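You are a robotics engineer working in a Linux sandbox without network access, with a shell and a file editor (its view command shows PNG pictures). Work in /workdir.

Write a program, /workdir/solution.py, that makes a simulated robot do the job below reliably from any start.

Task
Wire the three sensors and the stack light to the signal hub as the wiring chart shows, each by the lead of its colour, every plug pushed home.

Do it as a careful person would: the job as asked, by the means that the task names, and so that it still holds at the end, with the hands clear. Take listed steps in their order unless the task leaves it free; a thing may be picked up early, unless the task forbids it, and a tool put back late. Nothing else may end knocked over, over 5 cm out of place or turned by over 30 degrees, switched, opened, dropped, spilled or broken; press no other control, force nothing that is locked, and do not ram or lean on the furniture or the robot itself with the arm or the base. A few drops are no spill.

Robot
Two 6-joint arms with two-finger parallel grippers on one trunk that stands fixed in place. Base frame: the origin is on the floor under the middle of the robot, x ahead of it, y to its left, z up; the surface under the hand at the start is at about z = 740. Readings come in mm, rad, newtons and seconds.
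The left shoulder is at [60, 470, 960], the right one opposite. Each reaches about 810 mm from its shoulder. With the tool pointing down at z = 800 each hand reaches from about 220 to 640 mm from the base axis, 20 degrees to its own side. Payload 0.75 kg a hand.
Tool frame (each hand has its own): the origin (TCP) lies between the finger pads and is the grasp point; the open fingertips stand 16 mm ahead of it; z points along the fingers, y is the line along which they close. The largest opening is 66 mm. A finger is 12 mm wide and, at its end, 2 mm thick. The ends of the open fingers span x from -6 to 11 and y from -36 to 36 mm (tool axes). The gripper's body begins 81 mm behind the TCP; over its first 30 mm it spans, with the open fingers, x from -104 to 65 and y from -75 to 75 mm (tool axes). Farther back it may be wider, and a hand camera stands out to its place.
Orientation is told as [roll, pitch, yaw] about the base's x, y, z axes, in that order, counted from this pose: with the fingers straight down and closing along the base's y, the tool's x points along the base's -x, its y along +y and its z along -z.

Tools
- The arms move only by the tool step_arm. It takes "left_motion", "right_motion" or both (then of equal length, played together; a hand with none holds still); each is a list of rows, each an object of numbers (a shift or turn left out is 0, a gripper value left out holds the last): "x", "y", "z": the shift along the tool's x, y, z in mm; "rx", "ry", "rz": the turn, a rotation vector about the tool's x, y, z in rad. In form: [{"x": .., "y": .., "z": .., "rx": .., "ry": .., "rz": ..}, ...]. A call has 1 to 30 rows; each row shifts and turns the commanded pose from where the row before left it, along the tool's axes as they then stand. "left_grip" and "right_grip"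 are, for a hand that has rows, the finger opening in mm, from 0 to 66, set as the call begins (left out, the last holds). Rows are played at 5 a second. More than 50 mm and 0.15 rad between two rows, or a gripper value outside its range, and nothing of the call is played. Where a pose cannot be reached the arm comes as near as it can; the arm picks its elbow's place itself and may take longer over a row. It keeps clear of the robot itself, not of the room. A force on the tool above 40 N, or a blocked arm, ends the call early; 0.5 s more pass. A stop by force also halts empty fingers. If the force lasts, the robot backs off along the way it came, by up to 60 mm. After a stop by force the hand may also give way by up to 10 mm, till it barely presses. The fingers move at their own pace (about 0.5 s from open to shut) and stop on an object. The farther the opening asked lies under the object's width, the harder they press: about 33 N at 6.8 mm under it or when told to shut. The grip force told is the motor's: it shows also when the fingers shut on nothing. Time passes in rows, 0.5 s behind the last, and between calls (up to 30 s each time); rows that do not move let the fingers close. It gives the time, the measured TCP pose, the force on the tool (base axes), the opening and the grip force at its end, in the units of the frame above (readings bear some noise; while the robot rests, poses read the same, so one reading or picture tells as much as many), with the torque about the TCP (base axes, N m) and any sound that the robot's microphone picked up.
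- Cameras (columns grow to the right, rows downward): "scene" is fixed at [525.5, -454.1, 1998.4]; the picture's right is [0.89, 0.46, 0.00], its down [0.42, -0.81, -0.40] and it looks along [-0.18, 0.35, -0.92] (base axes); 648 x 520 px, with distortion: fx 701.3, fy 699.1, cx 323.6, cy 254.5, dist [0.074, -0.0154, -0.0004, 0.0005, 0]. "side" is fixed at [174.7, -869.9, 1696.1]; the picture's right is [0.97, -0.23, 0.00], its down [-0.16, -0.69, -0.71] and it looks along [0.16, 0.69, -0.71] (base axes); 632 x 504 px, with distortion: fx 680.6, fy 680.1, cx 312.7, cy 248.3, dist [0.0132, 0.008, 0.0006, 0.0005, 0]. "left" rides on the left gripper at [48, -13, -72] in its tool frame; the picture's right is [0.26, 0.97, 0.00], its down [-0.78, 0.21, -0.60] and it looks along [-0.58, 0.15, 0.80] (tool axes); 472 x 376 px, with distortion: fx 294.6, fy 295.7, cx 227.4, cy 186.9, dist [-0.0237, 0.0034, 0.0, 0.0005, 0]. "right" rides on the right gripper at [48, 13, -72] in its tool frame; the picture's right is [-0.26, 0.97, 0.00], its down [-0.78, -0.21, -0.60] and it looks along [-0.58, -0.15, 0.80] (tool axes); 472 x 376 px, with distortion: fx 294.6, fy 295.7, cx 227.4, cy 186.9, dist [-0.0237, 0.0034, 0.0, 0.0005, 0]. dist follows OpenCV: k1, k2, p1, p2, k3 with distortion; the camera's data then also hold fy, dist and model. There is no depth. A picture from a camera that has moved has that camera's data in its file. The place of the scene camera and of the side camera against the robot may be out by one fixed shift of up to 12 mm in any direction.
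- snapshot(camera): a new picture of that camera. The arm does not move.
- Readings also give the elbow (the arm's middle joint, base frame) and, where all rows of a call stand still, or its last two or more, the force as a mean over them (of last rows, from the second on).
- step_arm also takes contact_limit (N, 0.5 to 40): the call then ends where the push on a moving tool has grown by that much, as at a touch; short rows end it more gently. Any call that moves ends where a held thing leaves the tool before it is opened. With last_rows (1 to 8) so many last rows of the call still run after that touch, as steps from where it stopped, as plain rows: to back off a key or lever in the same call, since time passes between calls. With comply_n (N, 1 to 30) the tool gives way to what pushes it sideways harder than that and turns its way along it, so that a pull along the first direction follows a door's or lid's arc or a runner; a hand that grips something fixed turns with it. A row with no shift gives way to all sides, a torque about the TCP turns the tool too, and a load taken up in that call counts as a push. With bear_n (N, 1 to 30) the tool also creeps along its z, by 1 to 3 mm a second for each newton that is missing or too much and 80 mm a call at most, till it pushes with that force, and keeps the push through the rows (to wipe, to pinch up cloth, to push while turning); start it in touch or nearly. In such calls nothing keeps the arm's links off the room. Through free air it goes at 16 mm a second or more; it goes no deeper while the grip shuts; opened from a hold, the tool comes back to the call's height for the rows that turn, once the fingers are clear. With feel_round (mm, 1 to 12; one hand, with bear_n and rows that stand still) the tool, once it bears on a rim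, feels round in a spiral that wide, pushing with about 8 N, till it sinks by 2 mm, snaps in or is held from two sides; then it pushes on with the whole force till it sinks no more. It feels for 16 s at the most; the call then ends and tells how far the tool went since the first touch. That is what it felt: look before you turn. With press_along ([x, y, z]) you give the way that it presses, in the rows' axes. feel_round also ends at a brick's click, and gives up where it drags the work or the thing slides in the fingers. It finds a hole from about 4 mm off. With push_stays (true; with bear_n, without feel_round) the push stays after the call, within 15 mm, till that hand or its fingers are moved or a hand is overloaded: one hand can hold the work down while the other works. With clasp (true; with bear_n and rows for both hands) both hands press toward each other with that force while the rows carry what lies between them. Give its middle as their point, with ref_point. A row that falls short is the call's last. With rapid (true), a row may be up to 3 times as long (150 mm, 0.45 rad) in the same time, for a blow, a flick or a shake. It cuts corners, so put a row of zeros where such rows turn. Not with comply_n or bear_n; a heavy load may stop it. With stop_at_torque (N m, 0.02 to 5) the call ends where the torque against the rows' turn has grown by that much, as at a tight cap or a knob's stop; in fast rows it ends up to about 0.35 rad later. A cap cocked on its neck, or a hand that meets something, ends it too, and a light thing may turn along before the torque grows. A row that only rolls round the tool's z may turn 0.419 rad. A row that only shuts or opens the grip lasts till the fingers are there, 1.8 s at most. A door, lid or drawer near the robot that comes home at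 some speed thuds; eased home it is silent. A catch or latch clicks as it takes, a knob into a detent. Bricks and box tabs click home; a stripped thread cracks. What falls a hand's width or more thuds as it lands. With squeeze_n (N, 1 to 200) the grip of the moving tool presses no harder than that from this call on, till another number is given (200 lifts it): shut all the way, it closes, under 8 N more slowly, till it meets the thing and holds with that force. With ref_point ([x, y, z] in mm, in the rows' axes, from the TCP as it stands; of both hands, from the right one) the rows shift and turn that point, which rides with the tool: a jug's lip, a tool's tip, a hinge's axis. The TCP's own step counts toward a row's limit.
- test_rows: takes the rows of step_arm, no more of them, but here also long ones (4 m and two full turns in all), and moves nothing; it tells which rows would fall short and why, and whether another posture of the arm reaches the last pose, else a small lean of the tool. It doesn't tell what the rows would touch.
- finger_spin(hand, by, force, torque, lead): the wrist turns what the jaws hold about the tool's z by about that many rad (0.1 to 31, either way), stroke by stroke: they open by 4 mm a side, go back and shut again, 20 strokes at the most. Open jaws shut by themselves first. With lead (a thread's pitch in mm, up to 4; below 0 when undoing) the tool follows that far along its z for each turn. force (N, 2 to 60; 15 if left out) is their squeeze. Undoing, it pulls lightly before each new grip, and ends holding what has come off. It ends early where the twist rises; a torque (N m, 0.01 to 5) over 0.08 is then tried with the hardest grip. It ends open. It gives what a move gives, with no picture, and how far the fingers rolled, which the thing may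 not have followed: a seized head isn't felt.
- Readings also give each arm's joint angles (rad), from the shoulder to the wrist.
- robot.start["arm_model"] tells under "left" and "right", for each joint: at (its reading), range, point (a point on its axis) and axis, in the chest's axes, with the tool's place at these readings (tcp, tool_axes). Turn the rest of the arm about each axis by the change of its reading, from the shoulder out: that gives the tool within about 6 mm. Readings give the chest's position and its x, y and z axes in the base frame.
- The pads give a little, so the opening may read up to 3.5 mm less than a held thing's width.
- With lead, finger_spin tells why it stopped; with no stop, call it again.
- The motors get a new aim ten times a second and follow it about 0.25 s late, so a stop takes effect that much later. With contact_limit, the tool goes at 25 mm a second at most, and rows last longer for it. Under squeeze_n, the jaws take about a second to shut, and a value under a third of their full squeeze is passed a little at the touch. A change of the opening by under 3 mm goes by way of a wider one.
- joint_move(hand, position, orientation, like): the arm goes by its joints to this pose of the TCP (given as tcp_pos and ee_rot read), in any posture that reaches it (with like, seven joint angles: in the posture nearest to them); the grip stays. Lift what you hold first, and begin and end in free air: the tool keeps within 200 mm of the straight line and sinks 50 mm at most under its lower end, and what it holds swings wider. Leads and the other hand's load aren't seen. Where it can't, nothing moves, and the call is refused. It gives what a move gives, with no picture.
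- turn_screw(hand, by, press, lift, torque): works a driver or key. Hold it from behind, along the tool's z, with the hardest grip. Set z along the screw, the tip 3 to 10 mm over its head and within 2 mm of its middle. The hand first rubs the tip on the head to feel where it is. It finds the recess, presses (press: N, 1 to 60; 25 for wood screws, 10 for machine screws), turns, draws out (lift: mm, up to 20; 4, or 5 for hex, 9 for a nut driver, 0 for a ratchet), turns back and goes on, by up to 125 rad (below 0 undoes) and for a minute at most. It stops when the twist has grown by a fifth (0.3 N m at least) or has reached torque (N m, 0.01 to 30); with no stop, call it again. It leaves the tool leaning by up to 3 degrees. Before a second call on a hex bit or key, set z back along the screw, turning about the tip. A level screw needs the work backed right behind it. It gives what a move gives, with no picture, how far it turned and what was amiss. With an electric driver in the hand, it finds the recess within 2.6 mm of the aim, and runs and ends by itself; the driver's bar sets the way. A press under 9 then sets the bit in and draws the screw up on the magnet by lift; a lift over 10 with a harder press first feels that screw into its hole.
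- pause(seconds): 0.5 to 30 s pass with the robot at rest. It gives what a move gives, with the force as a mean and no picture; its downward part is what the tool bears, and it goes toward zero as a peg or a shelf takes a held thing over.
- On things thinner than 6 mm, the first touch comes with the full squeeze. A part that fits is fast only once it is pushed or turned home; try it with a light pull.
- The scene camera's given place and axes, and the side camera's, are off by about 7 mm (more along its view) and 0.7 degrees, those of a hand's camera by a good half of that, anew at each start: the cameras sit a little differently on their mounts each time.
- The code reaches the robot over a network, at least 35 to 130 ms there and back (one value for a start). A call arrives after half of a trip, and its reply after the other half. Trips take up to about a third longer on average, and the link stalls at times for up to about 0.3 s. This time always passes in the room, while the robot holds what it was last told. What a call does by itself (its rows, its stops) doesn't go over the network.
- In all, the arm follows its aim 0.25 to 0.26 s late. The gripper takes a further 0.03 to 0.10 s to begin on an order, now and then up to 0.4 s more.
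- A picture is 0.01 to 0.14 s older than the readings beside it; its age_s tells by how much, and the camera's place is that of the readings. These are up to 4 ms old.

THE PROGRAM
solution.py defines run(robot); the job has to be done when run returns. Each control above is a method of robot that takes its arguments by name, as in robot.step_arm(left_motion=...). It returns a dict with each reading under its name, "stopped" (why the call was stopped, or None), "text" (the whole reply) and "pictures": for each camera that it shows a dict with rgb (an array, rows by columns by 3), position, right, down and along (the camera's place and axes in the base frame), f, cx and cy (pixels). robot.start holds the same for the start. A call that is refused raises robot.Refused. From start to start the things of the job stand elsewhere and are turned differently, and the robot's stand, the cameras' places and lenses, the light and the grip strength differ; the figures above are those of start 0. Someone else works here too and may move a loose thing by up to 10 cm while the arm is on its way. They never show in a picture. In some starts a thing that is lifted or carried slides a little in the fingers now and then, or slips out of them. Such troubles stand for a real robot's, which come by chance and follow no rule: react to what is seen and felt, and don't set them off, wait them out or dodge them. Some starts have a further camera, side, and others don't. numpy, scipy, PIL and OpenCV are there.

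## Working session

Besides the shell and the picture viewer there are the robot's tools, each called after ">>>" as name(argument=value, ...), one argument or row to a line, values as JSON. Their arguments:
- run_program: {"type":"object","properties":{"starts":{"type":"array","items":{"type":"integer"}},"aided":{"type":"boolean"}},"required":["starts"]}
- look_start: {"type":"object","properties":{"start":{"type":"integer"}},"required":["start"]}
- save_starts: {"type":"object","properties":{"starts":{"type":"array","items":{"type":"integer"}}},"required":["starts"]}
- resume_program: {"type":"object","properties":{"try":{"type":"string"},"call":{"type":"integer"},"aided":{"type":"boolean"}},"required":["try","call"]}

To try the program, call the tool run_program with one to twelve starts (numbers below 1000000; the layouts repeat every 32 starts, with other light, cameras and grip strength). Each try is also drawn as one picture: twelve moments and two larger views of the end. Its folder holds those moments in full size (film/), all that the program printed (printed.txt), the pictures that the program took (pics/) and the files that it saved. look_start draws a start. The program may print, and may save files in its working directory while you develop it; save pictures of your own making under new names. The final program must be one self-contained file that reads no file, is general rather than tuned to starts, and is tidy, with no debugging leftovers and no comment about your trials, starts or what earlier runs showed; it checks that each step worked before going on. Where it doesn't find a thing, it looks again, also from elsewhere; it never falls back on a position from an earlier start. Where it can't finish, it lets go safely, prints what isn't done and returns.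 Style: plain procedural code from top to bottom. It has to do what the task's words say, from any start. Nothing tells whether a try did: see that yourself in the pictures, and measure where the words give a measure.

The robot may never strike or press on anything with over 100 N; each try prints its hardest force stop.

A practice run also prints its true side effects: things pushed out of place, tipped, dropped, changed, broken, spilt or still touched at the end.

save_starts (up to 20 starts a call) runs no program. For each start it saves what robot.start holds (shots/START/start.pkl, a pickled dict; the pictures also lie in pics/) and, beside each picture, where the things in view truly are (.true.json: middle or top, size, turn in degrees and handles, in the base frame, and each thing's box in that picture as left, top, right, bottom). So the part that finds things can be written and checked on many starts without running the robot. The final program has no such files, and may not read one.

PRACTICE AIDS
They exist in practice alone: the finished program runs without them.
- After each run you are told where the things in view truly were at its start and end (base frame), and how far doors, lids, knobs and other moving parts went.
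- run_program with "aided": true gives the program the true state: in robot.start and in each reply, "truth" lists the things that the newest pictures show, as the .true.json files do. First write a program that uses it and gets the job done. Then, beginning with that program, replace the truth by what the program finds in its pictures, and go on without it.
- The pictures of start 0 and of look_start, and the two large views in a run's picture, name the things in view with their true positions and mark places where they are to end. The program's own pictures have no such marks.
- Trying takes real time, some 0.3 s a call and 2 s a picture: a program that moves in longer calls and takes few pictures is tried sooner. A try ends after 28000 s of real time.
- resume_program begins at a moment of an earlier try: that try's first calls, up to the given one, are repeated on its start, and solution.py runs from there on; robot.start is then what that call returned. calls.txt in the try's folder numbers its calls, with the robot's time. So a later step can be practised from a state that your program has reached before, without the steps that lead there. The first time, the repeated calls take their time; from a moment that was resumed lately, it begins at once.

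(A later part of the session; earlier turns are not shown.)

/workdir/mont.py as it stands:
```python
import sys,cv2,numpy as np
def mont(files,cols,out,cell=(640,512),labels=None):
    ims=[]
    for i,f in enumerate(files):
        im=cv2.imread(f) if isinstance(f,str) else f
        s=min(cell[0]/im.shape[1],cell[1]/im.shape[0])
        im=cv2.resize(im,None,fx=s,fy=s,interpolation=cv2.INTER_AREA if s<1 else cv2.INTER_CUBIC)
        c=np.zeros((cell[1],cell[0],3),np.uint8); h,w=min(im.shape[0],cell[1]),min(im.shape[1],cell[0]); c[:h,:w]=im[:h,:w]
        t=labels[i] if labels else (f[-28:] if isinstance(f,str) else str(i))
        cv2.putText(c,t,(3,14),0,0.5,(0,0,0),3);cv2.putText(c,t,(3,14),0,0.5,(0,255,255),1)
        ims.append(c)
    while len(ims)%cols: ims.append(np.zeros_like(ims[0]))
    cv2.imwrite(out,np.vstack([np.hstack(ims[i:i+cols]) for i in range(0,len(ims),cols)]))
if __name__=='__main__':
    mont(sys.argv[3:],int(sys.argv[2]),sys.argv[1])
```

```bash
cd /workdir && cat src/40_plugs.py src/50_plan.py
```

```text
# ---------------------------------------------------------------- seeing plugs

RADIUS, HALF_BODY, BOOT, TIP = 7.2, 13.0, 23.0, 33.0    # a plug's coloured body; boot end and tip from its middle
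PIN = 12.0                                              # how deep a plug goes in
PURITY = {"red": (0.30, 0.58), "yellow": (0.34, 0.58), "green": (0.02, 0.32), "blue": (0.02, 0.35)}


def excess(rgb, colour):
    r, g, b = np.moveaxis(np.asarray(rgb, np.float32), -1, 0)
    if colour == "yellow":
        return np.minimum(r, g) - b - np.maximum(0, np.abs(r - g) - 0.25 * r)
    return {"red": r - np.maximum(g, b), "green": g - np.maximum(r, b), "blue": b - np.maximum(r, g)}[colour]


def tint(rgb, colour):
    """How far pixels have a lead's colour, from 0 to 1."""
    low, high = PURITY[colour]
    return np.clip((excess(rgb, colour) / (np.max(rgb, -1) + 8.0) - low) / (high - low), 0, 1)


def tint_of(view, colour):
    if colour not in view:
        view[colour] = tint(cv2.GaussianBlur(view["rgb"].astype(np.float32), (0, 0), 0.7), colour)
    return view[colour]


def spot_plugs(views, colour, height):
    """Rough places and directions of the plugs of a colour that lie about level at a height, the likeliest first."""
    corner = np.array([110, -560, height])
    grid = corner, [0, 2, 0], [2, 0, 0], (560, 265)
    coloured = blend(views, lambda view: tint_of(view, colour), *grid)
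    cells = np.argwhere(cv2.blur(np.nan_to_num(coloured), (5, 5)) > 0.6)
    if not len(cells):
        return []
    light = blend(views, lambda view: view["rgb"].max(2), *grid)
    dark = 1 - np.clip(light / np.nanmedian(light) / 0.7, 0, 1)
    angles = np.radians(np.arange(0, 360, 10))

    def mean(image, along, across):
        s, v = (a.ravel() / 2 for a in np.meshgrid(along, across))
        steps = np.stack([np.outer(np.sin(angles), s) + np.outer(np.cos(angles), v),
                          np.outer(np.cos(angles), s) - np.outer(np.sin(angles), v)], -1)
        return sample(np.nan_to_num(image, nan=0.25), cells[:, None, None, ::-1] + steps).mean(-1)

    body = [-10, -5, 0, 5, 10]
    score = (mean(coloured, body, [-5, 0, 5]) - mean(coloured, body, [-12, 12]) - mean(coloured, [18, 22, 28], [-3, 0, 3])
             - mean(coloured, [-18, -21], [-6, 0, 6]) + 0.4 * mean(dark, [-17, -20], [0]) - 0.4 * mean(dark, [17, 20], [-4, 0, 4]))
    plugs = []
    for k in np.argsort(-score.max(1)):
        place = corner + np.r_[2 * cells[k], 0]
        if score[k].max() > 0.4 and all(np.linalg.norm(place - other["place"]) > 14 for other in plugs):
            plugs.append({"place": place, "along": heading(10 * score[k].argmax()), "score": score[k].max()})
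    return plugs


def plug_outline(view, place, along, from_behind):
    """Points where a plug's colour ends as a view sees it, and the directions in which it ends."""
    to_camera = view["place"] - place
    facing = unit(to_camera - to_camera @ along * along)
    across = np.cross(along, facing)
    graze = np.arccos(min(RADIUS / (to_camera @ facing), 0.9))
    side, arc = np.linspace(-10, 11, 8), np.radians(np.linspace(-45, 45, 5))
    s = np.r_[side, side, np.repeat([HALF_BODY, -HALF_BODY if from_behind else 0.4 - HALF_BODY, -BOOT], [5, 5, 3])][:, None]
    radius = np.repeat([RADIUS, 4.8 if from_behind else RADIUS, 2.5 if from_behind else 2.9], [21, 5, 3])[:, None]
    angle = np.r_[np.full(8, graze), np.full(8, -graze), arc, arc, arc[1:4]][:, None]
    outward = np.cos(angle) * facing + np.sin(angle) * across
    points, on_side = place + s * along + radius * outward, np.arange(29)[:, None] < 16
    pixels = project(view, points)
    normal = unit(project(view, points + 0.1 * np.where(on_side, along, np.cross(along, outward))) - pixels)[:, ::-1] * [1, -1]
    beyond = project(view, points + np.where(on_side, outward, np.repeat([1, -1, 1], [21, 5, 3])[:, None] * along))
    return pixels, normal * np.sign((normal * (beyond - pixels)).sum(1, keepdims=True))


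def colour_edges(view, colour, pixels, normal, width):
    """Where a colour ends along the normals through some pixels; whether it clearly does; whether that is in sight."""
    steps = np.arange(-width - 3, width + 3, 0.25)
    lines = pixels[:, None] + steps[:, None] * normal[:, None]
    profile, free = sample(tint_of(view, colour), lines), sample(in_sight(view), lines) > 0.99
    drop = (profile[:, :-16] - profile[:, 16:]) * (free[:, :-16] & free[:, 16:]) * (1 - 0.3 * np.abs(steps[8:-8] / steps[0]))
    slope = ndimage.gaussian_filter1d(sample(view["rgb"], lines), 2.5, axis=1, order=1)
    slope = slope * (np.abs(steps - steps[8:-8][drop.argmax(1), None]) < 2.6)[..., None]
    change = slope.sum(1, keepdims=True)
    slope = (slope * (change - 0.8 * change.mean(2, keepdims=True))).sum(2)
    peak = np.maximum(slope - 0.6 * slope.max(1, keepdims=True), 0) + 1e-9
    return pixels + (peak @ steps / peak.sum(1))[:, None] * normal, drop.max(1) > 0.22, free[:, len(steps) // 2]


def fit_plug(views, colour, place, along, spread, reach=5.0):
    """Fit a plug's body to its outline in the views. Spread: how far it may be from the guess, along, across,
    upward (mm), and in yaw and pitch (rad). The answer's "fit" is the share of the outline that agrees."""
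    across = unit(np.cross(UP, along))
    frame = np.array([along, across, np.cross(along, across)])
    values, fit = np.zeros(5), 0.0

    def posed(values):
        return place + values[:3] @ frame, unit(np.r_[1, values[3:]] @ frame)

    for width in reach * np.array([1, 0.7, 0.4, 0.25, 0.25]):
        edges, visible = [], 0
        for view in views:
            behind = (view["place"] - posed(values)[0]) @ posed(values)[1] < -22
            pixels, normal = plug_outline(view, *posed(values), behind)
            found, clear, free = colour_edges(view, colour, pixels, normal, width * view["lens"][0, 0] / np.linalg.norm(view["place"] - place))
            edges.append((view, behind, found, normal, clear))
            visible += free.sum()

        def misses(values):
            return np.concatenate([((plug_outline(view, *posed(values), behind)[0] - found) * normal).sum(1)[clear]
                                   for view, behind, found, normal, clear in edges])

        values = least_squares(lambda v: np.r_[misses(v), 0.6 * v / spread], values, x_scale=[1, 1, 1, 0.05, 0.05],
                               loss="soft_l1", f_scale=max(0.5, width / 2), max_nfev=8).x
        fit = (np.abs(misses(values)) < 1.5).sum() / max(visible, 12)
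    place, along = posed(values)
    return {"place": place, "along": along, "fit": fit}


# ---------------------------------------------------------------- keeping clear

GRIP_AT = -3.0          # where along a plug's body the fingers take it
OPENING = 28.0
rig = {}                # the row of boxes: origin on the table, axes, yaw, sockets, the lamp's socket, filled sockets


def block(low, high):
    """Points that fill a box."""
    return np.stack(np.meshgrid(*[np.linspace(a, b, int((b - a) / 14) + 2) for a, b in zip(low, high)]), -1).reshape(-1, 3)


HAND_BODY = np.vstack([block([-27, -78, -115], [27, 78, -65]), block([-108, -28, -152], [-27, 28, -95]),
                       block([27, -35, -115], [68, 35, -58]), block([-38, -38, -270], [38, 38, -115])])


def hand_points(gap):
    """Points on the hand, tool frame."""
    shares = np.linspace(0, 1, 9)[:, None, None]
    finger = (1 - shares) * FINGER[:4] + shares * np.array([[23, 7, -57], [-28, 8, -57], [23, 30, -57], [-28, 25, -57]])
    finger = finger.reshape(-1, 3) + [0, gap / 2, 0]
    return np.vstack([finger, finger * [1, -1, 1], HAND_BODY])


def obstacles():
    """Boxes to keep out of, as lowest and highest corners in the rig's axes."""
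    lamp = SOCKETS[rig["lamp"]]
    boxes = [[0, -277, 0, 65, 277, 82], [5, lamp - 22, 0, 50, lamp + 22, 212], [105, -450, 0, 450, 450, 275]]
    boxes += [[6, SOCKETS[k] - 32, 0, 55, SOCKETS[k] + 32, 122] for k in DEVICES]
    boxes += [[-48, SOCKETS[k] - 8, 37, 0, SOCKETS[k] + 8, 53] for k in rig["filled"]]
    return np.array(boxes, float).reshape(-1, 2, 3)


def clearance(pose, points):
    """How far points on a hand at this pose stay from the rig, and the hand's body from the table."""
    local = (pose[:3] + points @ tool_axes(pose).T - rig["origin"]) @ rig["axes"]
    boxes = obstacles()
    outside = np.maximum(boxes[:, None, 0] - local, local - boxes[:, None, 1]).max(2)
    return min(outside.min(), local[points[:, 2] < -50, 2].min() - 15)


def way_is_clear(poses, points):
    least = min(0.5, clearance(poses[0], points) - 1)
    for start, end in zip(poses, poses[1:]):
        count = int(max(np.linalg.norm((end - start)[:3]) / 12, np.linalg.norm((end - start)[3:]) / 5)) + 2
        if any(clearance(pose, points) < least for pose in np.linspace(start, end, count)[1:]):
            return False
    return True


def pose_for(place, grip_point, yaw, tilt, roll=0.0):
    """The pose that brings a point of the tool frame to a place."""
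    pose = np.r_[place, yaw, tilt, roll]
    pose[:3] -= tool_axes(pose) @ grip_point
    return pose


def shifted(pose, shift):
    return pose + np.r_[shift, 0, 0, 0]


def drawn_back(pose, distance):
    return shifted(pose, -distance * tool_axes(pose)[:, 2])


def in_rig(place):
    return (place - rig["origin"]) @ rig["axes"]


def travel(robot, hand, goal, grip=None, height=110):
    """Go to a pose over the leads and round the rig. Returns whether the hand got there."""
    here, arm = pose_now(hand), arms[hand]
    points = hand_points(max(arm["gap"], grip or 0))
    if arm.get("plug"):
        points = np.vstack([points, arm["plug"]["place"] + np.outer([-BOOT, HALF_BODY, TIP + 8], arm["plug"]["along"])])
    for rise, back in ((0, 0), (40, 0), (0, 50), (40, 50), (90, 0), (90, 60), (150, 0), (150, 80), (90, 140)):
        over = [shifted(pose, max(0, rig["origin"][2] + height + rise - pose[2]) * UP - back * rig["axes"][:, 0]) for pose in (here, goal)]
        if way_is_clear([here, *over, goal], points):
            reply = move(robot, hand, *over, goal, grip=grip)
            if reply:
                return not reply["stopped"]
    return False


def park(robot, hand):
    return travel(robot, hand, np.array([200, SIDE[hand] * 430, 1030, 0, 0, 0.0]))


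def grip_point(tilt):
    """Where a plug's axis crosses the pads when the fingertips stand just over the table, tool frame."""
    tilt = np.radians(tilt)
    return np.array([3.5, 0, 16 - (6.5 - 4.8 * abs(np.sin(tilt))) / np.cos(tilt)])


def grasp_pose(hand, plug, lean):
    """The pose that takes a plug with the hand leaning so far along it, or None if it is out of reach."""
    yaw = np.degrees(np.arctan2(plug["along"][1], plug["along"][0]))
    place = plug["place"] + GRIP_AT * plug["along"]
    place[2] = max(place[2], rig["origin"][2] + 6.5)
    tilt = lean + np.degrees(np.arcsin(plug["along"][2]))
    for turned in sorted(yaw + np.array([-360, 0, 360]), key=abs):
        pose = pose_for(place, grip_point(tilt), turned, tilt)
        if all(joints_for(hand, p) is not None for p in (pose, drawn_back(pose, 80))):
            return pose
    return None


def entry_pose(hand, held, socket):
    """The pose that puts a held plug's tip at a socket's mouth, or None if the hand cannot push it home."""
    inward, tilt = rig["axes"][:, 0], np.degrees(np.arctan2(held["along"][2], -held["along"][0]))
    for roll in np.outer([0, 15, 30, 40, 50], [1, -1]).ravel()[1:] * -np.sign(SOCKETS[socket]):
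        pose = pose_for(rig["sockets"][socket], held["place"] + TIP * held["along"], rig["yaw"], tilt, roll)
        ends = shifted(pose, -45 * inward), shifted(pose, (PIN + 1) * inward)
        if all(clearance(p, hand_points(OPENING)) > 1.5 and joints_for(hand, p) is not None for p in ends):
            return pose
    return None


def plan_grasp(hand, plug, socket=None):
    """A lean at which a hand can take a plug and, if a socket is named, bring it home there; or None."""
    for lean in (15, 10, 20, 5, 25, 0, 30, -6, -12, -20):
        pose = grasp_pose(hand, plug, lean)
        if pose is not None and all(clearance(p, hand_points(OPENING)) > 3 for p in (pose, drawn_back(pose, 30), drawn_back(pose, 80))):
            if socket is None or entry_pose(hand, in_hand(plug, pose[:3], tool_axes(pose)), socket) is not None:
                return lean
    return None


def in_hand(plug, place, axes):
    return {"place": axes.T @ (plug["place"] - place), "along": axes.T @ plug["along"]}
```

```bash
cd /workdir && cat src/60_job.py dev/rec.py dev/common.py lib.py
```

```text
# ---------------------------------------------------------------- the survey

HIGH_VIEWS = [[270, 0, 1020, 0, 0, 0], [270, 150, 1020, 0, 0, 0], [270, 300, 1020, 0, 0, 0], [300, 300, 940, -20, 15, 0],
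              [300, 180, 940, 15, 25, 0], [300, 50, 940, -10, 30, 0], [310, -40, 920, 10, 5, 0], [310, 80, 890, 0, 20, 25],
              [310, 200, 890, 0, 10, -25], [310, 260, 890, -30, 30, 0], [310, 300, 990, -70, 10, 0],
              [330, 100, 990, -130, 0, 0], [330, 100, 990, 60, 0, 0]]       # for the left hand; mirrored for the right


def mirrored(hand, pose):
    return np.array(pose, float) * [1, SIDE[hand], 1, SIDE[hand], 1, SIDE[hand]]


def survey(robot):
    """Look the bench over with both hands, calibrate them, and find the sockets. Returns the views."""
    views = []
    move(robot, "left", mirrored("left", [200, 430, 1030, 0, 0, 0]))
    for hand in ("right", "left"):
        for pose in HIGH_VIEWS:
            if move(robot, hand, mirrored(hand, pose)):
                views.append(look(robot, hand))
        move(robot, hand, mirrored(hand, [200, 430, 1030, 0, 0, 0]))
    calibrate(views)
    middle, yaw, scores = find_row(views)
    set_rig(middle + np.outer(SOCKETS, heading(yaw + 90)))
    rig.update(lamp=7, filled={})
    inward = rig["axes"][:, 0]
    for hand, sockets in (("right", (4, 5, 6, 7)), ("left", (3, 2, 1, 0))):
        for k in sockets:
            for back, up, tilt in ((85, 60, 20), (75, 18, 42))[::1 if k % 2 else -1]:
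                if travel(robot, hand, np.r_[rig["sockets"][k] - back * inward + up * UP, yaw, tilt, 0], height=0 if views[-1]["camera"] == hand and in_rig(tool_now(hand)[0])[2] < 130 else 110):
                    views.append(look(robot, hand))
        park(robot, hand)
    calibrate(views)
    set_rig(np.array([fit_socket(views, place, yaw)[0] for place in rig["sockets"]]))
    return views


def set_rig(sockets):
    left = unit(SOCKETS @ (sockets - sockets.mean(0)) * [1, 1, 0])
    inward = np.cross(left, UP)
    rig.update(sockets=sockets, origin=sockets.mean(0) - SOCKET_HEIGHT * UP, axes=np.array([inward, left, UP]).T,
               yaw=np.degrees(np.arctan2(inward[1], inward[0])))


# ---------------------------------------------------------------- handling one plug

def loose_plugs(views, colour):
    """The plugs of a colour that the views show and that are in no socket."""
    rough = sorted((plug for height in (7.5, 18, 32) for plug in spot_plugs(views, colour, rig["origin"][2] + height)),
                   key=lambda plug: -plug["score"])
    tried, plugs = [], []
    for guess in rough:
        inward, left, _ = in_rig(guess["place"])
        if inward > -8 and abs(left) < 285 or inward > 120 or any(np.linalg.norm(guess["place"] - place) < 20 for place in tried):
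            continue
        tried.append(guess["place"])
        showing = [view for view in views if sample(in_sight(view), project(view, guess["place"][None]))[0] > 0.99]
        plug = fit_plug(showing, colour, guess["place"], guess["along"], np.array([4, 4, 4, 0.3, 0.15]))
        seated = [rig["sockets"][k] - (TIP - PIN) * rig["axes"][:, 0] for k in rig["filled"]]
        if plug["fit"] > 0.6 and all(np.linalg.norm(plug["place"] - other) > 13 for other in seated + [p["place"] for p in plugs]):
            plugs.append(plug)
    return plugs


def search(robot, hand, colour, count):
    """Look over the table from above until so many loose plugs of a colour are seen."""
    views, plugs = [], []
    for group in ([(-250, 90), (-250, 260), (-150, 260), (-150, 90)], [(-150, -80), (-250, -80)], [(-320, 60), (-320, 300), (-220, 400), (-130, 400)]):
        for inward, left in group:
            place = rig["origin"] + rig["axes"] @ [inward, SIDE[hand] * left, 250]
            if travel(robot, hand, np.r_[place, rig["yaw"], -8, 0], grip=66):
                views.append(look(robot, hand))
        plugs = loose_plugs(views, colour)
        if len(plugs) >= count:
            break
    return plugs[:count]


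def held_plug(robot, hand, colour):
    """Look at the plug between the fingers and note how it sits. Returns it in the tool frame, or None if it is gone."""
    arm, view = arms[hand], look(robot, hand)
    place, axes = view["tool"]
    plug = fit_plug([view], colour, place + axes @ arm["plug"]["place"], axes @ arm["plug"]["along"], np.array([4, 1, 2, 0.03, 0.2]), 4)
    if plug["fit"] < 0.6 or not 10 < arm["gap"] < 15.5:
        return None
    held = in_hand(plug, place, axes)
    arm["plug"] = {"place": held["place"] * [1, 0.5, 1], "along": unit(held["along"] * [1, 0.3, 1])}
    return arm["plug"]


def pick_up(robot, hand, colour, plug, lean):
    """Take a plug, following it with the camera on the way down. Returns whether the hand holds it."""
    if not travel(robot, hand, drawn_back(grasp_pose(hand, plug, lean), 80), grip=OPENING):
        return False
    for distance in (25, 0):
        view = look(robot, hand)
        near = [p for p in loose_plugs([view], colour) if np.linalg.norm(p["place"] - plug["place"]) < 15]
        seen = fit_plug([view], colour, plug["place"], plug["along"], np.array([3, 3, 2, 0.2, 0.07]))
        plug = max(near + [seen], key=lambda p: p["fit"] + 0.1 * (p is seen))
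        pose = grasp_pose(hand, plug, lean)
        if plug["fit"] < 0.6 or pose is None or clearance(pose, hand_points(OPENING)) < 0:
            return False
        reply = move(robot, hand, drawn_back(pose, distance + 8), drawn_back(pose, distance), step=15)
        if not reply or reply["stopped"]:
            return False
    if np.linalg.norm(tool_now(hand)[0] - pose[:3]) > 1.5:
        move(robot, hand, pose)
    set_grip(robot, hand, 0, 5)
    arms[hand]["plug"] = in_hand(plug, *tool_now(hand))
    if 10 < arms[hand]["gap"] < 15.5:
        move(robot, hand, shifted(pose, 25 * UP))
        if held_plug(robot, hand, colour):
            return True
        move(robot, hand, shifted(pose, 3 * UP))
    let_go(robot, hand)
    return False


def let_go(robot, hand):
    set_grip(robot, hand, OPENING)
    arms[hand]["plug"] = None
    move(robot, hand, drawn_back(pose_now(hand), 35), step=15)


def push_home(robot, hand, mouth):
    """From just before a socket, push the held plug in until it clicks. Returns whether it did."""
    arm, inward = arms[hand], rig["axes"][:, 0]
    start, end = (joints_for(hand, shifted(mouth, depth * inward), arm["q"]) for depth in (0, PIN))
    lead = arm["lag"][(end > start).astype(int), range(6)]

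    def push(depth, force):
        q = start + (end - start) * depth / PIN
        reply = play(robot, hand, [q + lead + push_lead(hand, q, force * inward)] * 2)
        return (tool_now(hand)[0] - mouth[:3]) @ inward, "snap" in str(reply.get("heard")), reply["stopped"]

    clicked = False
    for depth, force, least in ((3, 0, -9), (7, 1, -9), (11, 3, 2.5), (PIN, 9, 4), (PIN, 14, 4), (PIN, 18, 4), (PIN, 22, 4), (PIN, 26, 4)):
        reached, clicked, stopped = push(depth, force)
        if clicked or stopped or reached < least:
            break
    if clicked:
        push(PIN, force + 2)
    play(robot, hand, [arm["q"] + arm["lag"].mean(0)] * 2)
    return clicked


def insert(robot, hand, colour, socket):
    """Bring the held plug to a socket and push it home. Returns whether it is in."""
    inward, left = rig["axes"][:, 0], rig["axes"][:, 1]
    mouth = entry_pose(hand, arms[hand]["plug"], socket)
    if mouth is None or not travel(robot, hand, shifted(mouth, -42 * inward), height=CARRY):
        return False
    for aside, up in ((0, 0), (0, 0), (0, 2), (0, -2), (2, 0), (-2, 0)):
        for distance in (28, 17, 9, 3):
            if distance in (28, 9):
                held = held_plug(robot, hand, colour)
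                mouth = held and entry_pose(hand, held, socket)
                if mouth is None:
                    return False
                mouth = shifted(mouth, aside * left + up * UP)
            move(robot, hand, shifted(mouth, -distance * inward), step=10)
        if push_home(robot, hand, mouth):
            let_go(robot, hand)
            rig["filled"][socket] = colour
            return True
        move(robot, hand, shifted(mouth, -10 * inward), shifted(mouth, -42 * inward), step=12)
    return False


def put_down(robot, hand):
    """Lay a held plug on the table, pointing at the row."""
    held = arms[hand]["plug"]
    left = np.clip(in_rig(tool_now(hand)[0])[1], -250, 250)
    tilt = np.degrees(np.arctan2(held["along"][2], -held["along"][0]))
    pose = pose_for(rig["origin"] + rig["axes"] @ [-130, left, 10], held["place"], rig["yaw"], tilt)
    if arms[hand]["gap"] > 3:
        travel(robot, hand, pose)
    let_go(robot, hand)


def plug_in(robot, colour, socket, count):
    """Put one of a lead's loose plugs into a socket. Returns whether that worked."""
    hand = "left" if SOCKETS[socket] > 0 else "right"
    for _ in range(5):
        plugs = sorted(search(robot, hand, colour, count), key=lambda plug: -OUTER * SIDE[hand] * plug["place"][1])
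        plans = [(plug, plan_grasp(hand, plug, aim)) for aim in (socket, None) for plug in plugs]
        plug, lean = next(((plug, lean) for plug, lean in plans if lean is not None), (None, None))
        if plug and pick_up(robot, hand, colour, plug, lean):
            if insert(robot, hand, colour, socket):
                return True
            put_down(robot, hand)
    return False


CARRY, OUTER = 110, 1


def run(robot):
    set_up_arms(robot.start)
    survey(robot)
    for hand, leads in (("left", [("green", 2, 1), ("yellow", 3, 0)]), ("right", [("red", 5, 6), ("blue", 4, 7)])):
        for colour, *sockets in leads:
            for k, socket in enumerate(sockets):
                if not plug_in(robot, colour, socket, 2 - k):
                    print("not done:", colour, socket)
        park(robot, hand)

# ---- development only
import pickle as _pk, time as _tm, traceback as _tb, os as _os
np.set_printoptions(precision=1,suppress=True,linewidth=250)
_LOG=[];_TXT=[];_REPLAY=globals().get('_REPLAY')
def _say(*a):
    _TXT.append('[%d] '%(len(_LOG)-1)+' '.join(str(x) for x in a))
    if globals().get('_ECHO'):print(_TXT[-1])
def _dec(o):
    o=dict(o)
    if 'pictures' in o: o['pictures']={c:{**p,'rgb':cv2.imdecode(p['rgb'],1) if p['rgb'].ndim<3 else p['rgb']} for c,p in o['pictures'].items()}
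    return o
class _End(BaseException):pass
class _Rec:
    def __init__(s,r):
        s.r=r;s.old=_pk.load(open(_REPLAY[0],'rb'))[:_REPLAY[1]+1] if _REPLAY else []
        s.start=s.old[0][2] if s.old else r.start; s.Refused=r.Refused if r else KeyError; _LOG.append(('start',{},s.start))
    def __getattr__(s,n):
        def f(**k):
            if len(_LOG)<len(s.old):
                e=s.old[len(_LOG)];_LOG.append(e)
                if e[0]!=n: raise RuntimeError('replay diverged at %d'%len(_LOG))
                return _dec(e[2])
            if s.r is None: raise _End()
            out=getattr(s.r,n)(**k)
            o=dict(out)
            if 'pictures' in o: o['pictures']={c:{**p,'rgb':cv2.imencode('.png',np.ascontiguousarray(p['rgb']))[1]} for c,p in o['pictures'].items()}
            _LOG.append((n,k,o))
            if o.get('stopped') or o.get('heard'):_say('   !!',o.get('stopped'),o.get('heard'))
            return out
        return f
def _f(x):
    if isinstance(x,dict) and 'along' in x and 'place' in x:
        a=x['along'];tool=np.linalg.norm(x['place'])<60
        return '<%s %s%s>'%((x['place'] if tool else in_rig(x['place'])),'pitch %.1f'%np.degrees(np.arctan2(a[2],-a[0])) if tool else 'yaw %.0f pitch %.0f'%(np.degrees(np.arctan2(a[1],a[0])),np.degrees(np.arcsin(a[2]))),' fit %.2f'%x['fit'] if 'fit' in x else '')
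    if isinstance(x,dict) and 'rgb' in x:return 'view'
    if isinstance(x,dict) and 'text' in x:return 'reply'
    if isinstance(x,(list,tuple)):return '%d views'%len(x) if x and isinstance(x[0],dict) and 'rgb' in x[0] else '['+', '.join(map(_f,x))+']'
    if isinstance(x,_Rec):return ''
    if isinstance(x,(float,np.floating)):return '%.2f'%x
    return str(x)
def _wrap(n,when=None):
    if n not in globals():return
    g=globals()[n]
    def w(*a,**k):
        r=g(*a,**k)
        if when is None or when(r):_say(n,*map(_f,a),'->',_f(r))
        return r
    globals()[n]=w
for _n in 'calibrate find_row read_chart search held_plug pick_up push_home insert put_down plug_in plan_grasp seated drag_lead'.split():_wrap(_n)
for _n in 'travel move'.split():_wrap(_n,lambda r:not r)
_play=play
def play(robot,hand,commands,*a,**k):
    r=_play(robot,hand,commands,*a,**k)
    if 'sockets' in rig and arms[hand].get('plug'):
        p,x=tool_now(hand);t=p+x@(arms[hand]['plug']['place']+TIP*arms[hand]['plug']['along']);d=min(((t-s)@rig['axes'] for s in rig['sockets']),key=np.linalg.norm)
        if np.linalg.norm(d)<16:_say('      tip',d,'F',arms[hand]['force'],'gap',arms[hand]['gap'])
    return r
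_run=run
def run(robot):
    t=_tm.time()
    try: _run(_Rec(robot))
    except _End: pass
    except Exception: _say(_tb.format_exc());print(_tb.format_exc()[-600:])
    finally:
        if robot is not None:
            _pk.dump(_LOG,open('rec.pkl','wb'));open('log.txt','w').write('\n'.join(_TXT)+'\n');_pk.dump((arms,rig),open('state.pkl','wb'));print('real %.0f s'%(_tm.time()-t),rig.get('filled'))

def dump(name,x): _pk.dump(x,open(name,'wb'))
def slim(V): return [{k:v[k] for k in v if k in('camera','lens','place','axes','rgb','q','gap','tool')} for v in V]
def go(robot,h,*c,**k):
    r=move(robot,h,*[np.array(x,float) for x in c],**k)
    if r is None: print('no reach',h,c)
    elif r['stopped']: print('stopped',h,c,r['stopped'])
    return r
def hd(v): return np.degrees(np.arctan2(v[1],v[0]))
import pickle,time,sys,glob
exec(''.join(open(f).read() for f in sorted(glob.glob('src/*.py'))))
from mont import mont
np.set_printoptions(precision=2,suppress=True,linewidth=170)
def load(s):
    A,V=pickle.load(open(f'v/cal{s}.pkl','rb'));arms.update(A)
    for v in V:v.pop('free',None)
    return V
def replay(R,cmd0=None):
  X=[]
  for n,k,o in R[1:]:
    if n!='step_arm':continue
    take_readings(o)
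    for h in HANDS:
      if h+'_motion' in k:
        q=arms[h]['command']
        for r in k[h+'_motion']:
          p,a=forward(h,q)[:2];q=inverse(h,p+a@[r['x'],r['y'],r['z']],a@turn([r['rx'],r['ry'],r['rz']]),q)
        arms[h]['command']=q;p,a,ja,jp=forward(h,arms[h]['q']);J=np.c_[np.cross(ja,p-jp)/1000,ja]
        X.append((h,q,arms[h]['q'].copy(),J@np.r_[o[h+'_ft_force'],o[h+'_torque']],J,o))
  return X
```

```bash
cd /workdir && ls runs/011_start0 runs/011_start0/film && grep -v "tip" runs/011_start0/log.txt | cut -c1-260 | tail -90; cat mont.py
```

```text
runs/011_start0:
calls.txt
film
film.png
log.txt
pics
printed.txt
rec.pkl
solution.py
state.pkl

runs/011_start0/film:
00_0s.png
01_25s.png
02_63s.png
03_106s.png
04_177s.png
05_232s.png
06_321s.png
07_398s.png
08_553s.png
09_682s.png
10_885s.png
11_939s.png
[590] move  right [ 307.2  -89.1 1003.4    0.    -7.9    0. ] [ 206.6   80.3 1003.4    0.4   -8.     0. ] [206.6  80.3 993.4   0.4  -8.    0. ] -> None
[590] move  right [ 227.2  -89.8 1003.4    0.    -7.9    0. ] [ 126.6   79.7 1003.4    0.4   -8.     0. ] [206.6  80.3 993.4   0.4  -8.    0. ] -> None
[590] move  right [167.2 -90.2 991.1   0.   -7.9   0. ] [ 66.6  79.2 993.4   0.4  -8.    0. ] [206.6  80.3 993.4   0.4  -8.    0. ] -> None
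[590] travel  right [206.6  80.3 993.4   0.4  -8.    0. ] -> False
[598] search  right blue 1 -> []
[606] move  right [305.3 -86.5 993.5   0.3  -7.8   0. ] [306.6  81.1 993.4   0.4  -8.    0. ] [306.6  81.1 993.4   0.4  -8.    0. ] -> None
[606] move  right [305.3 -86.5 993.5   0.3  -7.8   0. ] [306.6  81.1 993.4   0.4  -8.    0. ] [306.6  81.1 993.4   0.4  -8.    0. ] -> None
[606] move  right [255.3 -86.9 993.5   0.3  -7.8   0. ] [256.6  80.7 993.4   0.4  -8.    0. ] [306.6  81.1 993.4   0.4  -8.    0. ] -> None
[606] move  right [255.3 -86.9 993.5   0.3  -7.8   0. ] [256.6  80.7 993.4   0.4  -8.    0. ] [306.6  81.1 993.4   0.4  -8.    0. ] -> None
[606] move  right [305.3 -86.5 993.5   0.3  -7.8   0. ] [306.6  81.1 993.4   0.4  -8.    0. ] [306.6  81.1 993.4   0.4  -8.    0. ] -> None
[606] move  right [245.3 -86.9 993.5   0.3  -7.8   0. ] [246.6  80.6 993.4   0.4  -8.    0. ] [306.6  81.1 993.4   0.4  -8.    0. ] -> None
[606] move  right [ 305.3  -86.5 1003.4    0.3   -7.8    0. ] [ 306.6   81.1 1003.4    0.4   -8.     0. ] [306.6  81.1 993.4   0.4  -8.    0. ] -> None
[606] move  right [ 225.3  -87.1 1003.4    0.3   -7.8    0. ] [ 226.6   80.5 1003.4    0.4   -8.     0. ] [306.6  81.1 993.4   0.4  -8.    0. ] -> None
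[606] move  right [165.3 -87.6 993.5   0.3  -7.8   0. ] [166.6  80.  993.4   0.4  -8.    0. ] [306.6  81.1 993.4   0.4  -8.    0. ] -> None
[606] travel  right [306.6  81.1 993.4   0.4  -8.    0. ] -> False
[606] move  right [305.3 -86.5 993.5   0.3  -7.8   0. ] [206.6  80.3 993.4   0.4  -8.    0. ] [206.6  80.3 993.4   0.4  -8.    0. ] -> None
[606] move  right [305.3 -86.5 993.5   0.3  -7.8   0. ] [206.6  80.3 993.4   0.4  -8.    0. ] [206.6  80.3 993.4   0.4  -8.    0. ] -> None
[606] move  right [255.3 -86.9 993.5   0.3  -7.8   0. ] [156.6  79.9 993.4   0.4  -8.    0. ] [206.6  80.3 993.4   0.4  -8.    0. ] -> None
[606] move  right [255.3 -86.9 993.5   0.3  -7.8   0. ] [156.6  79.9 993.4   0.4  -8.    0. ] [206.6  80.3 993.4   0.4  -8.    0. ] -> None
[606] move  right [305.3 -86.5 993.5   0.3  -7.8   0. ] [206.6  80.3 993.4   0.4  -8.    0. ] [206.6  80.3 993.4   0.4  -8.    0. ] -> None
[606] move  right [245.3 -86.9 993.5   0.3  -7.8   0. ] [146.6  79.8 993.4   0.4  -8.    0. ] [206.6  80.3 993.4   0.4  -8.    0. ] -> None
[606] move  right [ 305.3  -86.5 1003.4    0.3   -7.8    0. ] [ 206.6   80.3 1003.4    0.4   -8.     0. ] [206.6  80.3 993.4   0.4  -8.    0. ] -> None
[606] move  right [ 225.3  -87.1 1003.4    0.3   -7.8    0. ] [ 126.6   79.7 1003.4    0.4   -8.     0. ] [206.6  80.3 993.4   0.4  -8.    0. ] -> None
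[606] move  right [165.3 -87.6 993.5   0.3  -7.8   0. ] [ 66.6  79.2 993.4   0.4  -8.    0. ] [206.6  80.3 993.4   0.4  -8.    0. ] -> None
[606] travel  right [206.6  80.3 993.4   0.4  -8.    0. ] -> False
[614] search  right blue 1 -> []
[622] move  right [309.3 -88.9 991.6   0.4  -8.    0.1] [306.6  81.1 993.4   0.4  -8.    0. ] [306.6  81.1 993.4   0.4  -8.    0. ] -> None
[622] move  right [309.3 -88.9 991.6   0.4  -8.    0.1] [306.6  81.1 993.4   0.4  -8.    0. ] [306.6  81.1 993.4   0.4  -8.    0. ] -> None
[622] move  right [259.3 -89.3 991.6   0.4  -8.    0.1] [256.6  80.7 993.4   0.4  -8.    0. ] [306.6  81.1 993.4   0.4  -8.    0. ] -> None
[622] move  right [259.3 -89.3 991.6   0.4  -8.    0.1] [256.6  80.7 993.4   0.4  -8.    0. ] [306.6  81.1 993.4   0.4  -8.    0. ] -> None
[622] move  right [309.3 -88.9 991.6   0.4  -8.    0.1] [306.6  81.1 993.4   0.4  -8.    0. ] [306.6  81.1 993.4   0.4  -8.    0. ] -> None
[622] move  right [249.3 -89.4 991.6   0.4  -8.    0.1] [246.6  80.6 993.4   0.4  -8.    0. ] [306.6  81.1 993.4   0.4  -8.    0. ] -> None
[622] move  right [ 309.3  -88.9 1003.4    0.4   -8.     0.1] [ 306.6   81.1 1003.4    0.4   -8.     0. ] [306.6  81.1 993.4   0.4  -8.    0. ] -> None
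[622] move  right [ 229.3  -89.6 1003.4    0.4   -8.     0.1] [ 226.6   80.5 1003.4    0.4   -8.     0. ] [306.6  81.1 993.4   0.4  -8.    0. ] -> None
[622] move  right [169.3 -90.  991.6   0.4  -8.    0.1] [166.6  80.  993.4   0.4  -8.    0. ] [306.6  81.1 993.4   0.4  -8.    0. ] -> None
[622] travel  right [306.6  81.1 993.4   0.4  -8.    0. ] -> False
[622] move  right [309.3 -88.9 991.6   0.4  -8.    0.1] [206.6  80.3 993.4   0.4  -8.    0. ] [206.6  80.3 993.4   0.4  -8.    0. ] -> None
[622] move  right [309.3 -88.9 991.6   0.4  -8.    0.1] [206.6  80.3 993.4   0.4  -8.    0. ] [206.6  80.3 993.4   0.4  -8.    0. ] -> None
[622] move  right [259.3 -89.3 991.6   0.4  -8.    0.1] [156.6  79.9 993.4   0.4  -8.    0. ] [206.6  80.3 993.4   0.4  -8.    0. ] -> None
[622] move  right [259.3 -89.3 991.6   0.4  -8.    0.1] [156.6  79.9 993.4   0.4  -8.    0. ] [206.6  80.3 993.4   0.4  -8.    0. ] -> None
[622] move  right [309.3 -88.9 991.6   0.4  -8.    0.1] [206.6  80.3 993.4   0.4  -8.    0. ] [206.6  80.3 993.4   0.4  -8.    0. ] -> None
[622] move  right [249.3 -89.4 991.6   0.4  -8.    0.1] [146.6  79.8 993.4   0.4  -8.    0. ] [206.6  80.3 993.4   0.4  -8.    0. ] -> None
[622] move  right [ 309.3  -88.9 1003.4    0.4   -8.     0.1] [ 206.6   80.3 1003.4    0.4   -8.     0. ] [206.6  80.3 993.4   0.4  -8.    0. ] -> None
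[622] move  right [ 229.3  -89.6 1003.4    0.4   -8.     0.1] [ 126.6   79.7 1003.4    0.4   -8.     0. ] [206.6  80.3 993.4   0.4  -8.    0. ] -> None
[622] move  right [169.3 -90.  991.6   0.4  -8.    0.1] [ 66.6  79.2 993.4   0.4  -8.    0. ] [206.6  80.3 993.4   0.4  -8.    0. ] -> None
[622] travel  right [206.6  80.3 993.4   0.4  -8.    0. ] -> False
[630] search  right blue 1 -> []
[638] move  right [307.5 -88.8 989.9   0.2  -8.   -0.1] [306.6  81.1 993.4   0.4  -8.    0. ] [306.6  81.1 993.4   0.4  -8.    0. ] -> None
[638] move  right [307.5 -88.8 989.9   0.2  -8.   -0.1] [306.6  81.1 993.4   0.4  -8.    0. ] [306.6  81.1 993.4   0.4  -8.    0. ] -> None
[638] move  right [257.5 -89.2 989.9   0.2  -8.   -0.1] [256.6  80.7 993.4   0.4  -8.    0. ] [306.6  81.1 993.4   0.4  -8.    0. ] -> None
[638] move  right [257.5 -89.2 989.9   0.2  -8.   -0.1] [256.6  80.7 993.4   0.4  -8.    0. ] [306.6  81.1 993.4   0.4  -8.    0. ] -> None
[638] move  right [307.5 -88.8 989.9   0.2  -8.   -0.1] [306.6  81.1 993.4   0.4  -8.    0. ] [306.6  81.1 993.4   0.4  -8.    0. ] -> None
[638] move  right [247.5 -89.3 989.9   0.2  -8.   -0.1] [246.6  80.6 993.4   0.4  -8.    0. ] [306.6  81.1 993.4   0.4  -8.    0. ] -> None
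[638] move  right [ 307.5  -88.8 1003.4    0.2   -8.    -0.1] [ 306.6   81.1 1003.4    0.4   -8.     0. ] [306.6  81.1 993.4   0.4  -8.    0. ] -> None
[638] move  right [ 227.5  -89.4 1003.4    0.2   -8.    -0.1] [ 226.6   80.5 1003.4    0.4   -8.     0. ] [306.6  81.1 993.4   0.4  -8.    0. ] -> None
[638] move  right [167.5 -89.9 989.9   0.2  -8.   -0.1] [166.6  80.  993.4   0.4  -8.    0. ] [306.6  81.1 993.4   0.4  -8.    0. ] -> None
[638] travel  right [306.6  81.1 993.4   0.4  -8.    0. ] -> False
[638] move  right [307.5 -88.8 989.9   0.2  -8.   -0.1] [206.6  80.3 993.4   0.4  -8.    0. ] [206.6  80.3 993.4   0.4  -8.    0. ] -> None
[638] move  right [307.5 -88.8 989.9   0.2  -8.   -0.1] [206.6  80.3 993.4   0.4  -8.    0. ] [206.6  80.3 993.4   0.4  -8.    0. ] -> None
[638] move  right [257.5 -89.2 989.9   0.2  -8.   -0.1] [156.6  79.9 993.4   0.4  -8.    0. ] [206.6  80.3 993.4   0.4  -8.    0. ] -> None
[638] move  right [257.5 -89.2 989.9   0.2  -8.   -0.1] [156.6  79.9 993.4   0.4  -8.    0. ] [206.6  80.3 993.4   0.4  -8.    0. ] -> None
[638] move  right [307.5 -88.8 989.9   0.2  -8.   -0.1] [206.6  80.3 993.4   0.4  -8.    0. ] [206.6  80.3 993.4   0.4  -8.    0. ] -> None
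[638] move  right [247.5 -89.3 989.9   0.2  -8.   -0.1] [146.6  79.8 993.4   0.4  -8.    0. ] [206.6  80.3 993.4   0.4  -8.    0. ] -> None
[638] move  right [ 307.5  -88.8 1003.4    0.2   -8.    -0.1] [ 206.6   80.3 1003.4    0.4   -8.     0. ] [206.6  80.3 993.4   0.4  -8.    0. ] -> None
[638] move  right [ 227.5  -89.4 1003.4    0.2   -8.    -0.1] [ 126.6   79.7 1003.4    0.4   -8.     0. ] [206.6  80.3 993.4   0.4  -8.    0. ] -> None
[638] move  right [167.5 -89.9 989.9   0.2  -8.   -0.1] [ 66.6  79.2 993.4   0.4  -8.    0. ] [206.6  80.3 993.4   0.4  -8.    0. ] -> None
[638] travel  right [206.6  80.3 993.4   0.4  -8.    0. ] -> False
[646] search  right blue 1 -> []
[654] move  right [311.3 -89.8 993.5   0.3  -8.    0.2] [306.6  81.1 993.4   0.4  -8.    0. ] [306.6  81.1 993.4   0.4  -8.    0. ] -> None
[654] move  right [311.3 -89.8 993.5   0.3  -8.    0.2] [306.6  81.1 993.4   0.4  -8.    0. ] [306.6  81.1 993.4   0.4  -8.    0. ] -> None
[654] move  right [261.3 -90.1 993.5   0.3  -8.    0.2] [256.6  80.7 993.4   0.4  -8.    0. ] [306.6  81.1 993.4   0.4  -8.    0. ] -> None
[654] move  right [261.3 -90.1 993.5   0.3  -8.    0.2] [256.6  80.7 993.4   0.4  -8.    0. ] [306.6  81.1 993.4   0.4  -8.    0. ] -> None
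[654] move  right [311.3 -89.8 993.5   0.3  -8.    0.2] [306.6  81.1 993.4   0.4  -8.    0. ] [306.6  81.1 993.4   0.4  -8.    0. ] -> None
[654] move  right [251.3 -90.2 993.5   0.3  -8.    0.2] [246.6  80.6 993.4   0.4  -8.    0. ] [306.6  81.1 993.4   0.4  -8.    0. ] -> None
[654] move  right [ 311.3  -89.8 1003.4    0.3   -8.     0.2] [ 306.6   81.1 1003.4    0.4   -8.     0. ] [306.6  81.1 993.4   0.4  -8.    0. ] -> None
[654] move  right [ 231.3  -90.4 1003.4    0.3   -8.     0.2] [ 226.6   80.5 1003.4    0.4   -8.     0. ] [306.6  81.1 993.4   0.4  -8.    0. ] -> None
[654] move  right [171.3 -90.8 993.5   0.3  -8.    0.2] [166.6  80.  993.4   0.4  -8.    0. ] [306.6  81.1 993.4   0.4  -8.    0. ] -> None
[654] travel  right [306.6  81.1 993.4   0.4  -8.    0. ] -> False
[654] move  right [311.3 -89.8 993.5   0.3  -8.    0.2] [206.6  80.3 993.4   0.4  -8.    0. ] [206.6  80.3 993.4   0.4  -8.    0. ] -> None
[654] move  right [311.3 -89.8 993.5   0.3  -8.    0.2] [206.6  80.3 993.4   0.4  -8.    0. ] [206.6  80.3 993.4   0.4  -8.    0. ] -> None
[654] move  right [261.3 -90.1 993.5   0.3  -8.    0.2] [156.6  79.9 993.4   0.4  -8.    0. ] [206.6  80.3 993.4   0.4  -8.    0. ] -> None
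[654] move  right [261.3 -90.1 993.5   0.3  -8.    0.2] [156.6  79.9 993.4   0.4  -8.    0. ] [206.6  80.3 993.4   0.4  -8.    0. ] -> None
[654] move  right [311.3 -89.8 993.5   0.3  -8.    0.2] [206.6  80.3 993.4   0.4  -8.    0. ] [206.6  80.3 993.4   0.4  -8.    0. ] -> None
[654] move  right [251.3 -90.2 993.5   0.3  -8.    0.2] [146.6  79.8 993.4   0.4  -8.    0. ] [206.6  80.3 993.4   0.4  -8.    0. ] -> None
[654] move  right [ 311.3  -89.8 1003.4    0.3   -8.     0.2] [ 206.6   80.3 1003.4    0.4   -8.     0. ] [206.6  80.3 993.4   0.4  -8.    0. ] -> None
[654] move  right [ 231.3  -90.4 1003.4    0.3   -8.     0.2] [ 126.6   79.7 1003.4    0.4   -8.     0. ] [206.6  80.3 993.4   0.4  -8.    0. ] -> None
[654] move  right [171.3 -90.8 993.5   0.3  -8.    0.2] [ 66.6  79.2 993.4   0.4  -8.    0. ] [206.6  80.3 993.4   0.4  -8.    0. ] -> None
[654] travel  right [206.6  80.3 993.4   0.4  -8.    0. ] -> False
[662] search  right blue 1 -> []
[662] plug_in  blue 7 1 -> False
import sys,cv2,numpy as np
def mont(files,cols,out,cell=(640,512),labels=None):
    ims=[]
    for i,f in enumerate(files):
        im=cv2.imread(f) if isinstance(f,str) else f
        s=min(cell[0]/im.shape[1],cell[1]/im.shape[0])
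        im=cv2.resize(im,None,fx=s,fy=s,interpolation=cv2.INTER_AREA if s<1 else cv2.INTER_CUBIC)
        c=np.zeros((cell[1],cell[0],3),np.uint8); h,w=min(im.shape[0],cell[1]),min(im.shape[1],cell[0]); c[:h,:w]=im[:h,:w]
        t=labels[i] if labels else (f[-28:] if isinstance(f,str) else str(i))
        cv2.putText(c,t,(3,14),0,0.5,(0,0,0),3);cv2.putText(c,t,(3,14),0,0.5,(0,255,255),1)
        ims.append(c)
    while len(ims)%cols: ims.append(np.zeros_like(ims[0]))
    cv2.imwrite(out,np.vstack([np.hstack(ims[i:i+cols]) for i in range(0,len(ims),cols)]))
if __name__=='__main__':
    mont(sys.argv[3:],int(sys.argv[2]),sys.argv[1])
```

View /workdir/start0/pics/000_scene.png

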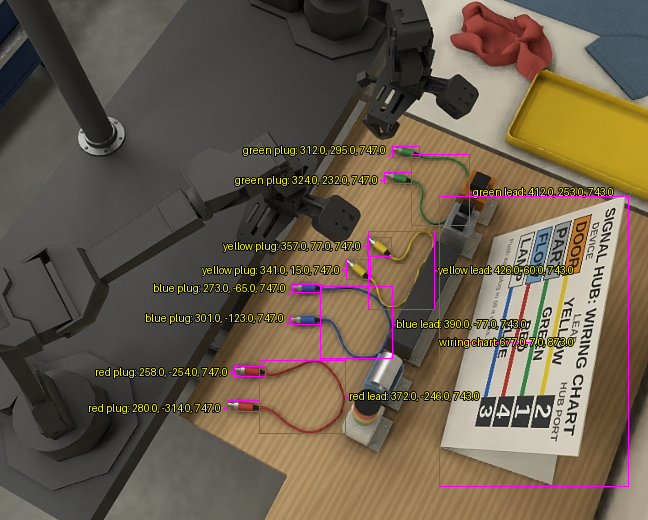

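```bash
cd /workdir && ls shots/0 shots/0/pics; cat shots/0/pics/*scene.true.json | head -c 3500; python mont.py v/a.png 3 runs/011_start0/film/0[3-8]*
```

```text
shots/0:
pics
start.pkl

shots/0/pics:
000_left.json
000_left.png
000_left.true.json
000_right.json
000_right.png
000_right.true.json
000_scene.json
000_scene.png
000_scene.true.json
000_side.json
000_side.png
000_side.true.json
{"time_s": 0.0, "things": [{"name": "yellow lead", "centre": [426.0, 60.0, 743.0], "corners": [[367.0, 8.0, 747.0], [433.0, -24.0, 742.0], [444.0, 141.0, 742.0], [420.0, 146.0, 742.0]], "top_z": 747.0, "box": [368, 231, 434, 309]}, {"name": "yellow plug", "centre": [357.0, 77.0, 747.0], "size": [15.0, 15.0, 56.0], "yaw": 76.0, "tilt": 90, "foot_top_z": [740.0, 755.0], "box": [367, 237, 391, 256]}, {"name": "yellow plug", "centre": [341.0, 15.0, 747.0], "size": [15.0, 15.0, 56.0], "yaw": 76.0, "tilt": 90, "foot_top_z": [740.0, 755.0], "box": [346, 259, 370, 279]}, {"name": "green lead", "centre": [412.0, 253.0, 743.0], "corners": [[338.0, 300.0, 747.0], [407.0, 179.0, 742.0], [448.0, 187.0, 742.0], [435.0, 319.0, 742.0]], "top_z": 747.0, "box": [411, 154, 469, 225]}, {"name": "green plug", "centre": [312.0, 295.0, 747.0], "size": [15.0, 15.0, 56.0], "yaw": 101.0, "tilt": 90, "foot_top_z": [740.0, 755.0], "box": [392, 146, 419, 157]}, {"name": "green plug", "centre": [324.0, 232.0, 747.0], "size": [15.0, 15.0, 56.0], "yaw": 101.0, "tilt": 90, "foot_top_z": [740.0, 755.0], "box": [384, 172, 411, 183]}, {"name": "red lead", "centre": [372.0, -246.0, 743.0], "corners": [[282.0, -245.0, 747.0], [304.0, -305.0, 747.0], [437.0, -248.0, 742.0], [368.0, -180.0, 742.0]], "top_z": 747.0, "box": [259, 360, 345, 433]}, {"name": "red plug", "centre": [258.0, -254.0, 747.0], "size": [15.0, 15.0, 56.0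], "yaw": 110.0, "tilt": 90, "foot_top_z": [740.0, 755.0], "box": [234, 366, 265, 376]}, {"name": "red plug", "centre": [280.0, -314.0, 747.0], "size": [15.0, 15.0, 56.0], "yaw": 110.0, "tilt": 90, "foot_top_z": [740.0, 755.0], "box": [227, 400, 259, 411]}, {"name": "blue lead", "centre": [390.0, -77.0, 743.0], "corners": [[296.0, -54.0, 747.0], [400.0, -140.0, 742.0], [451.0, -116.0, 742.0], [397.0, -20.0, 742.0]], "top_z": 747.0, "box": [320, 286, 392, 358]}, {"name": "blue plug", "centre": [273.0, -65.0, 747.0], "size": [15.0, 15.0, 56.0], "yaw": 116.0, "tilt": 90, "foot_top_z": [740.0, 755.0], "box": [292, 284, 321, 292]}, {"name": "blue plug", "centre": [301.0, -123.0, 747.0], "size": [15.0, 15.0, 56.0], "yaw": 116.0, "tilt": 90, "foot_top_z": [740.0, 755.0], "box": [290, 315, 320, 324]}, {"name": "wiring chart", "centre": [677.0, 7.0, 873.0], "size": [420.0, 193.0, 265.0], "yaw": -81.0, "tilt": 0, "foot_top_z": [740.0, 1005.0], "box": [439, 196, 628, 486]}]}
```

View /workdir/runs/011_start0/film.png

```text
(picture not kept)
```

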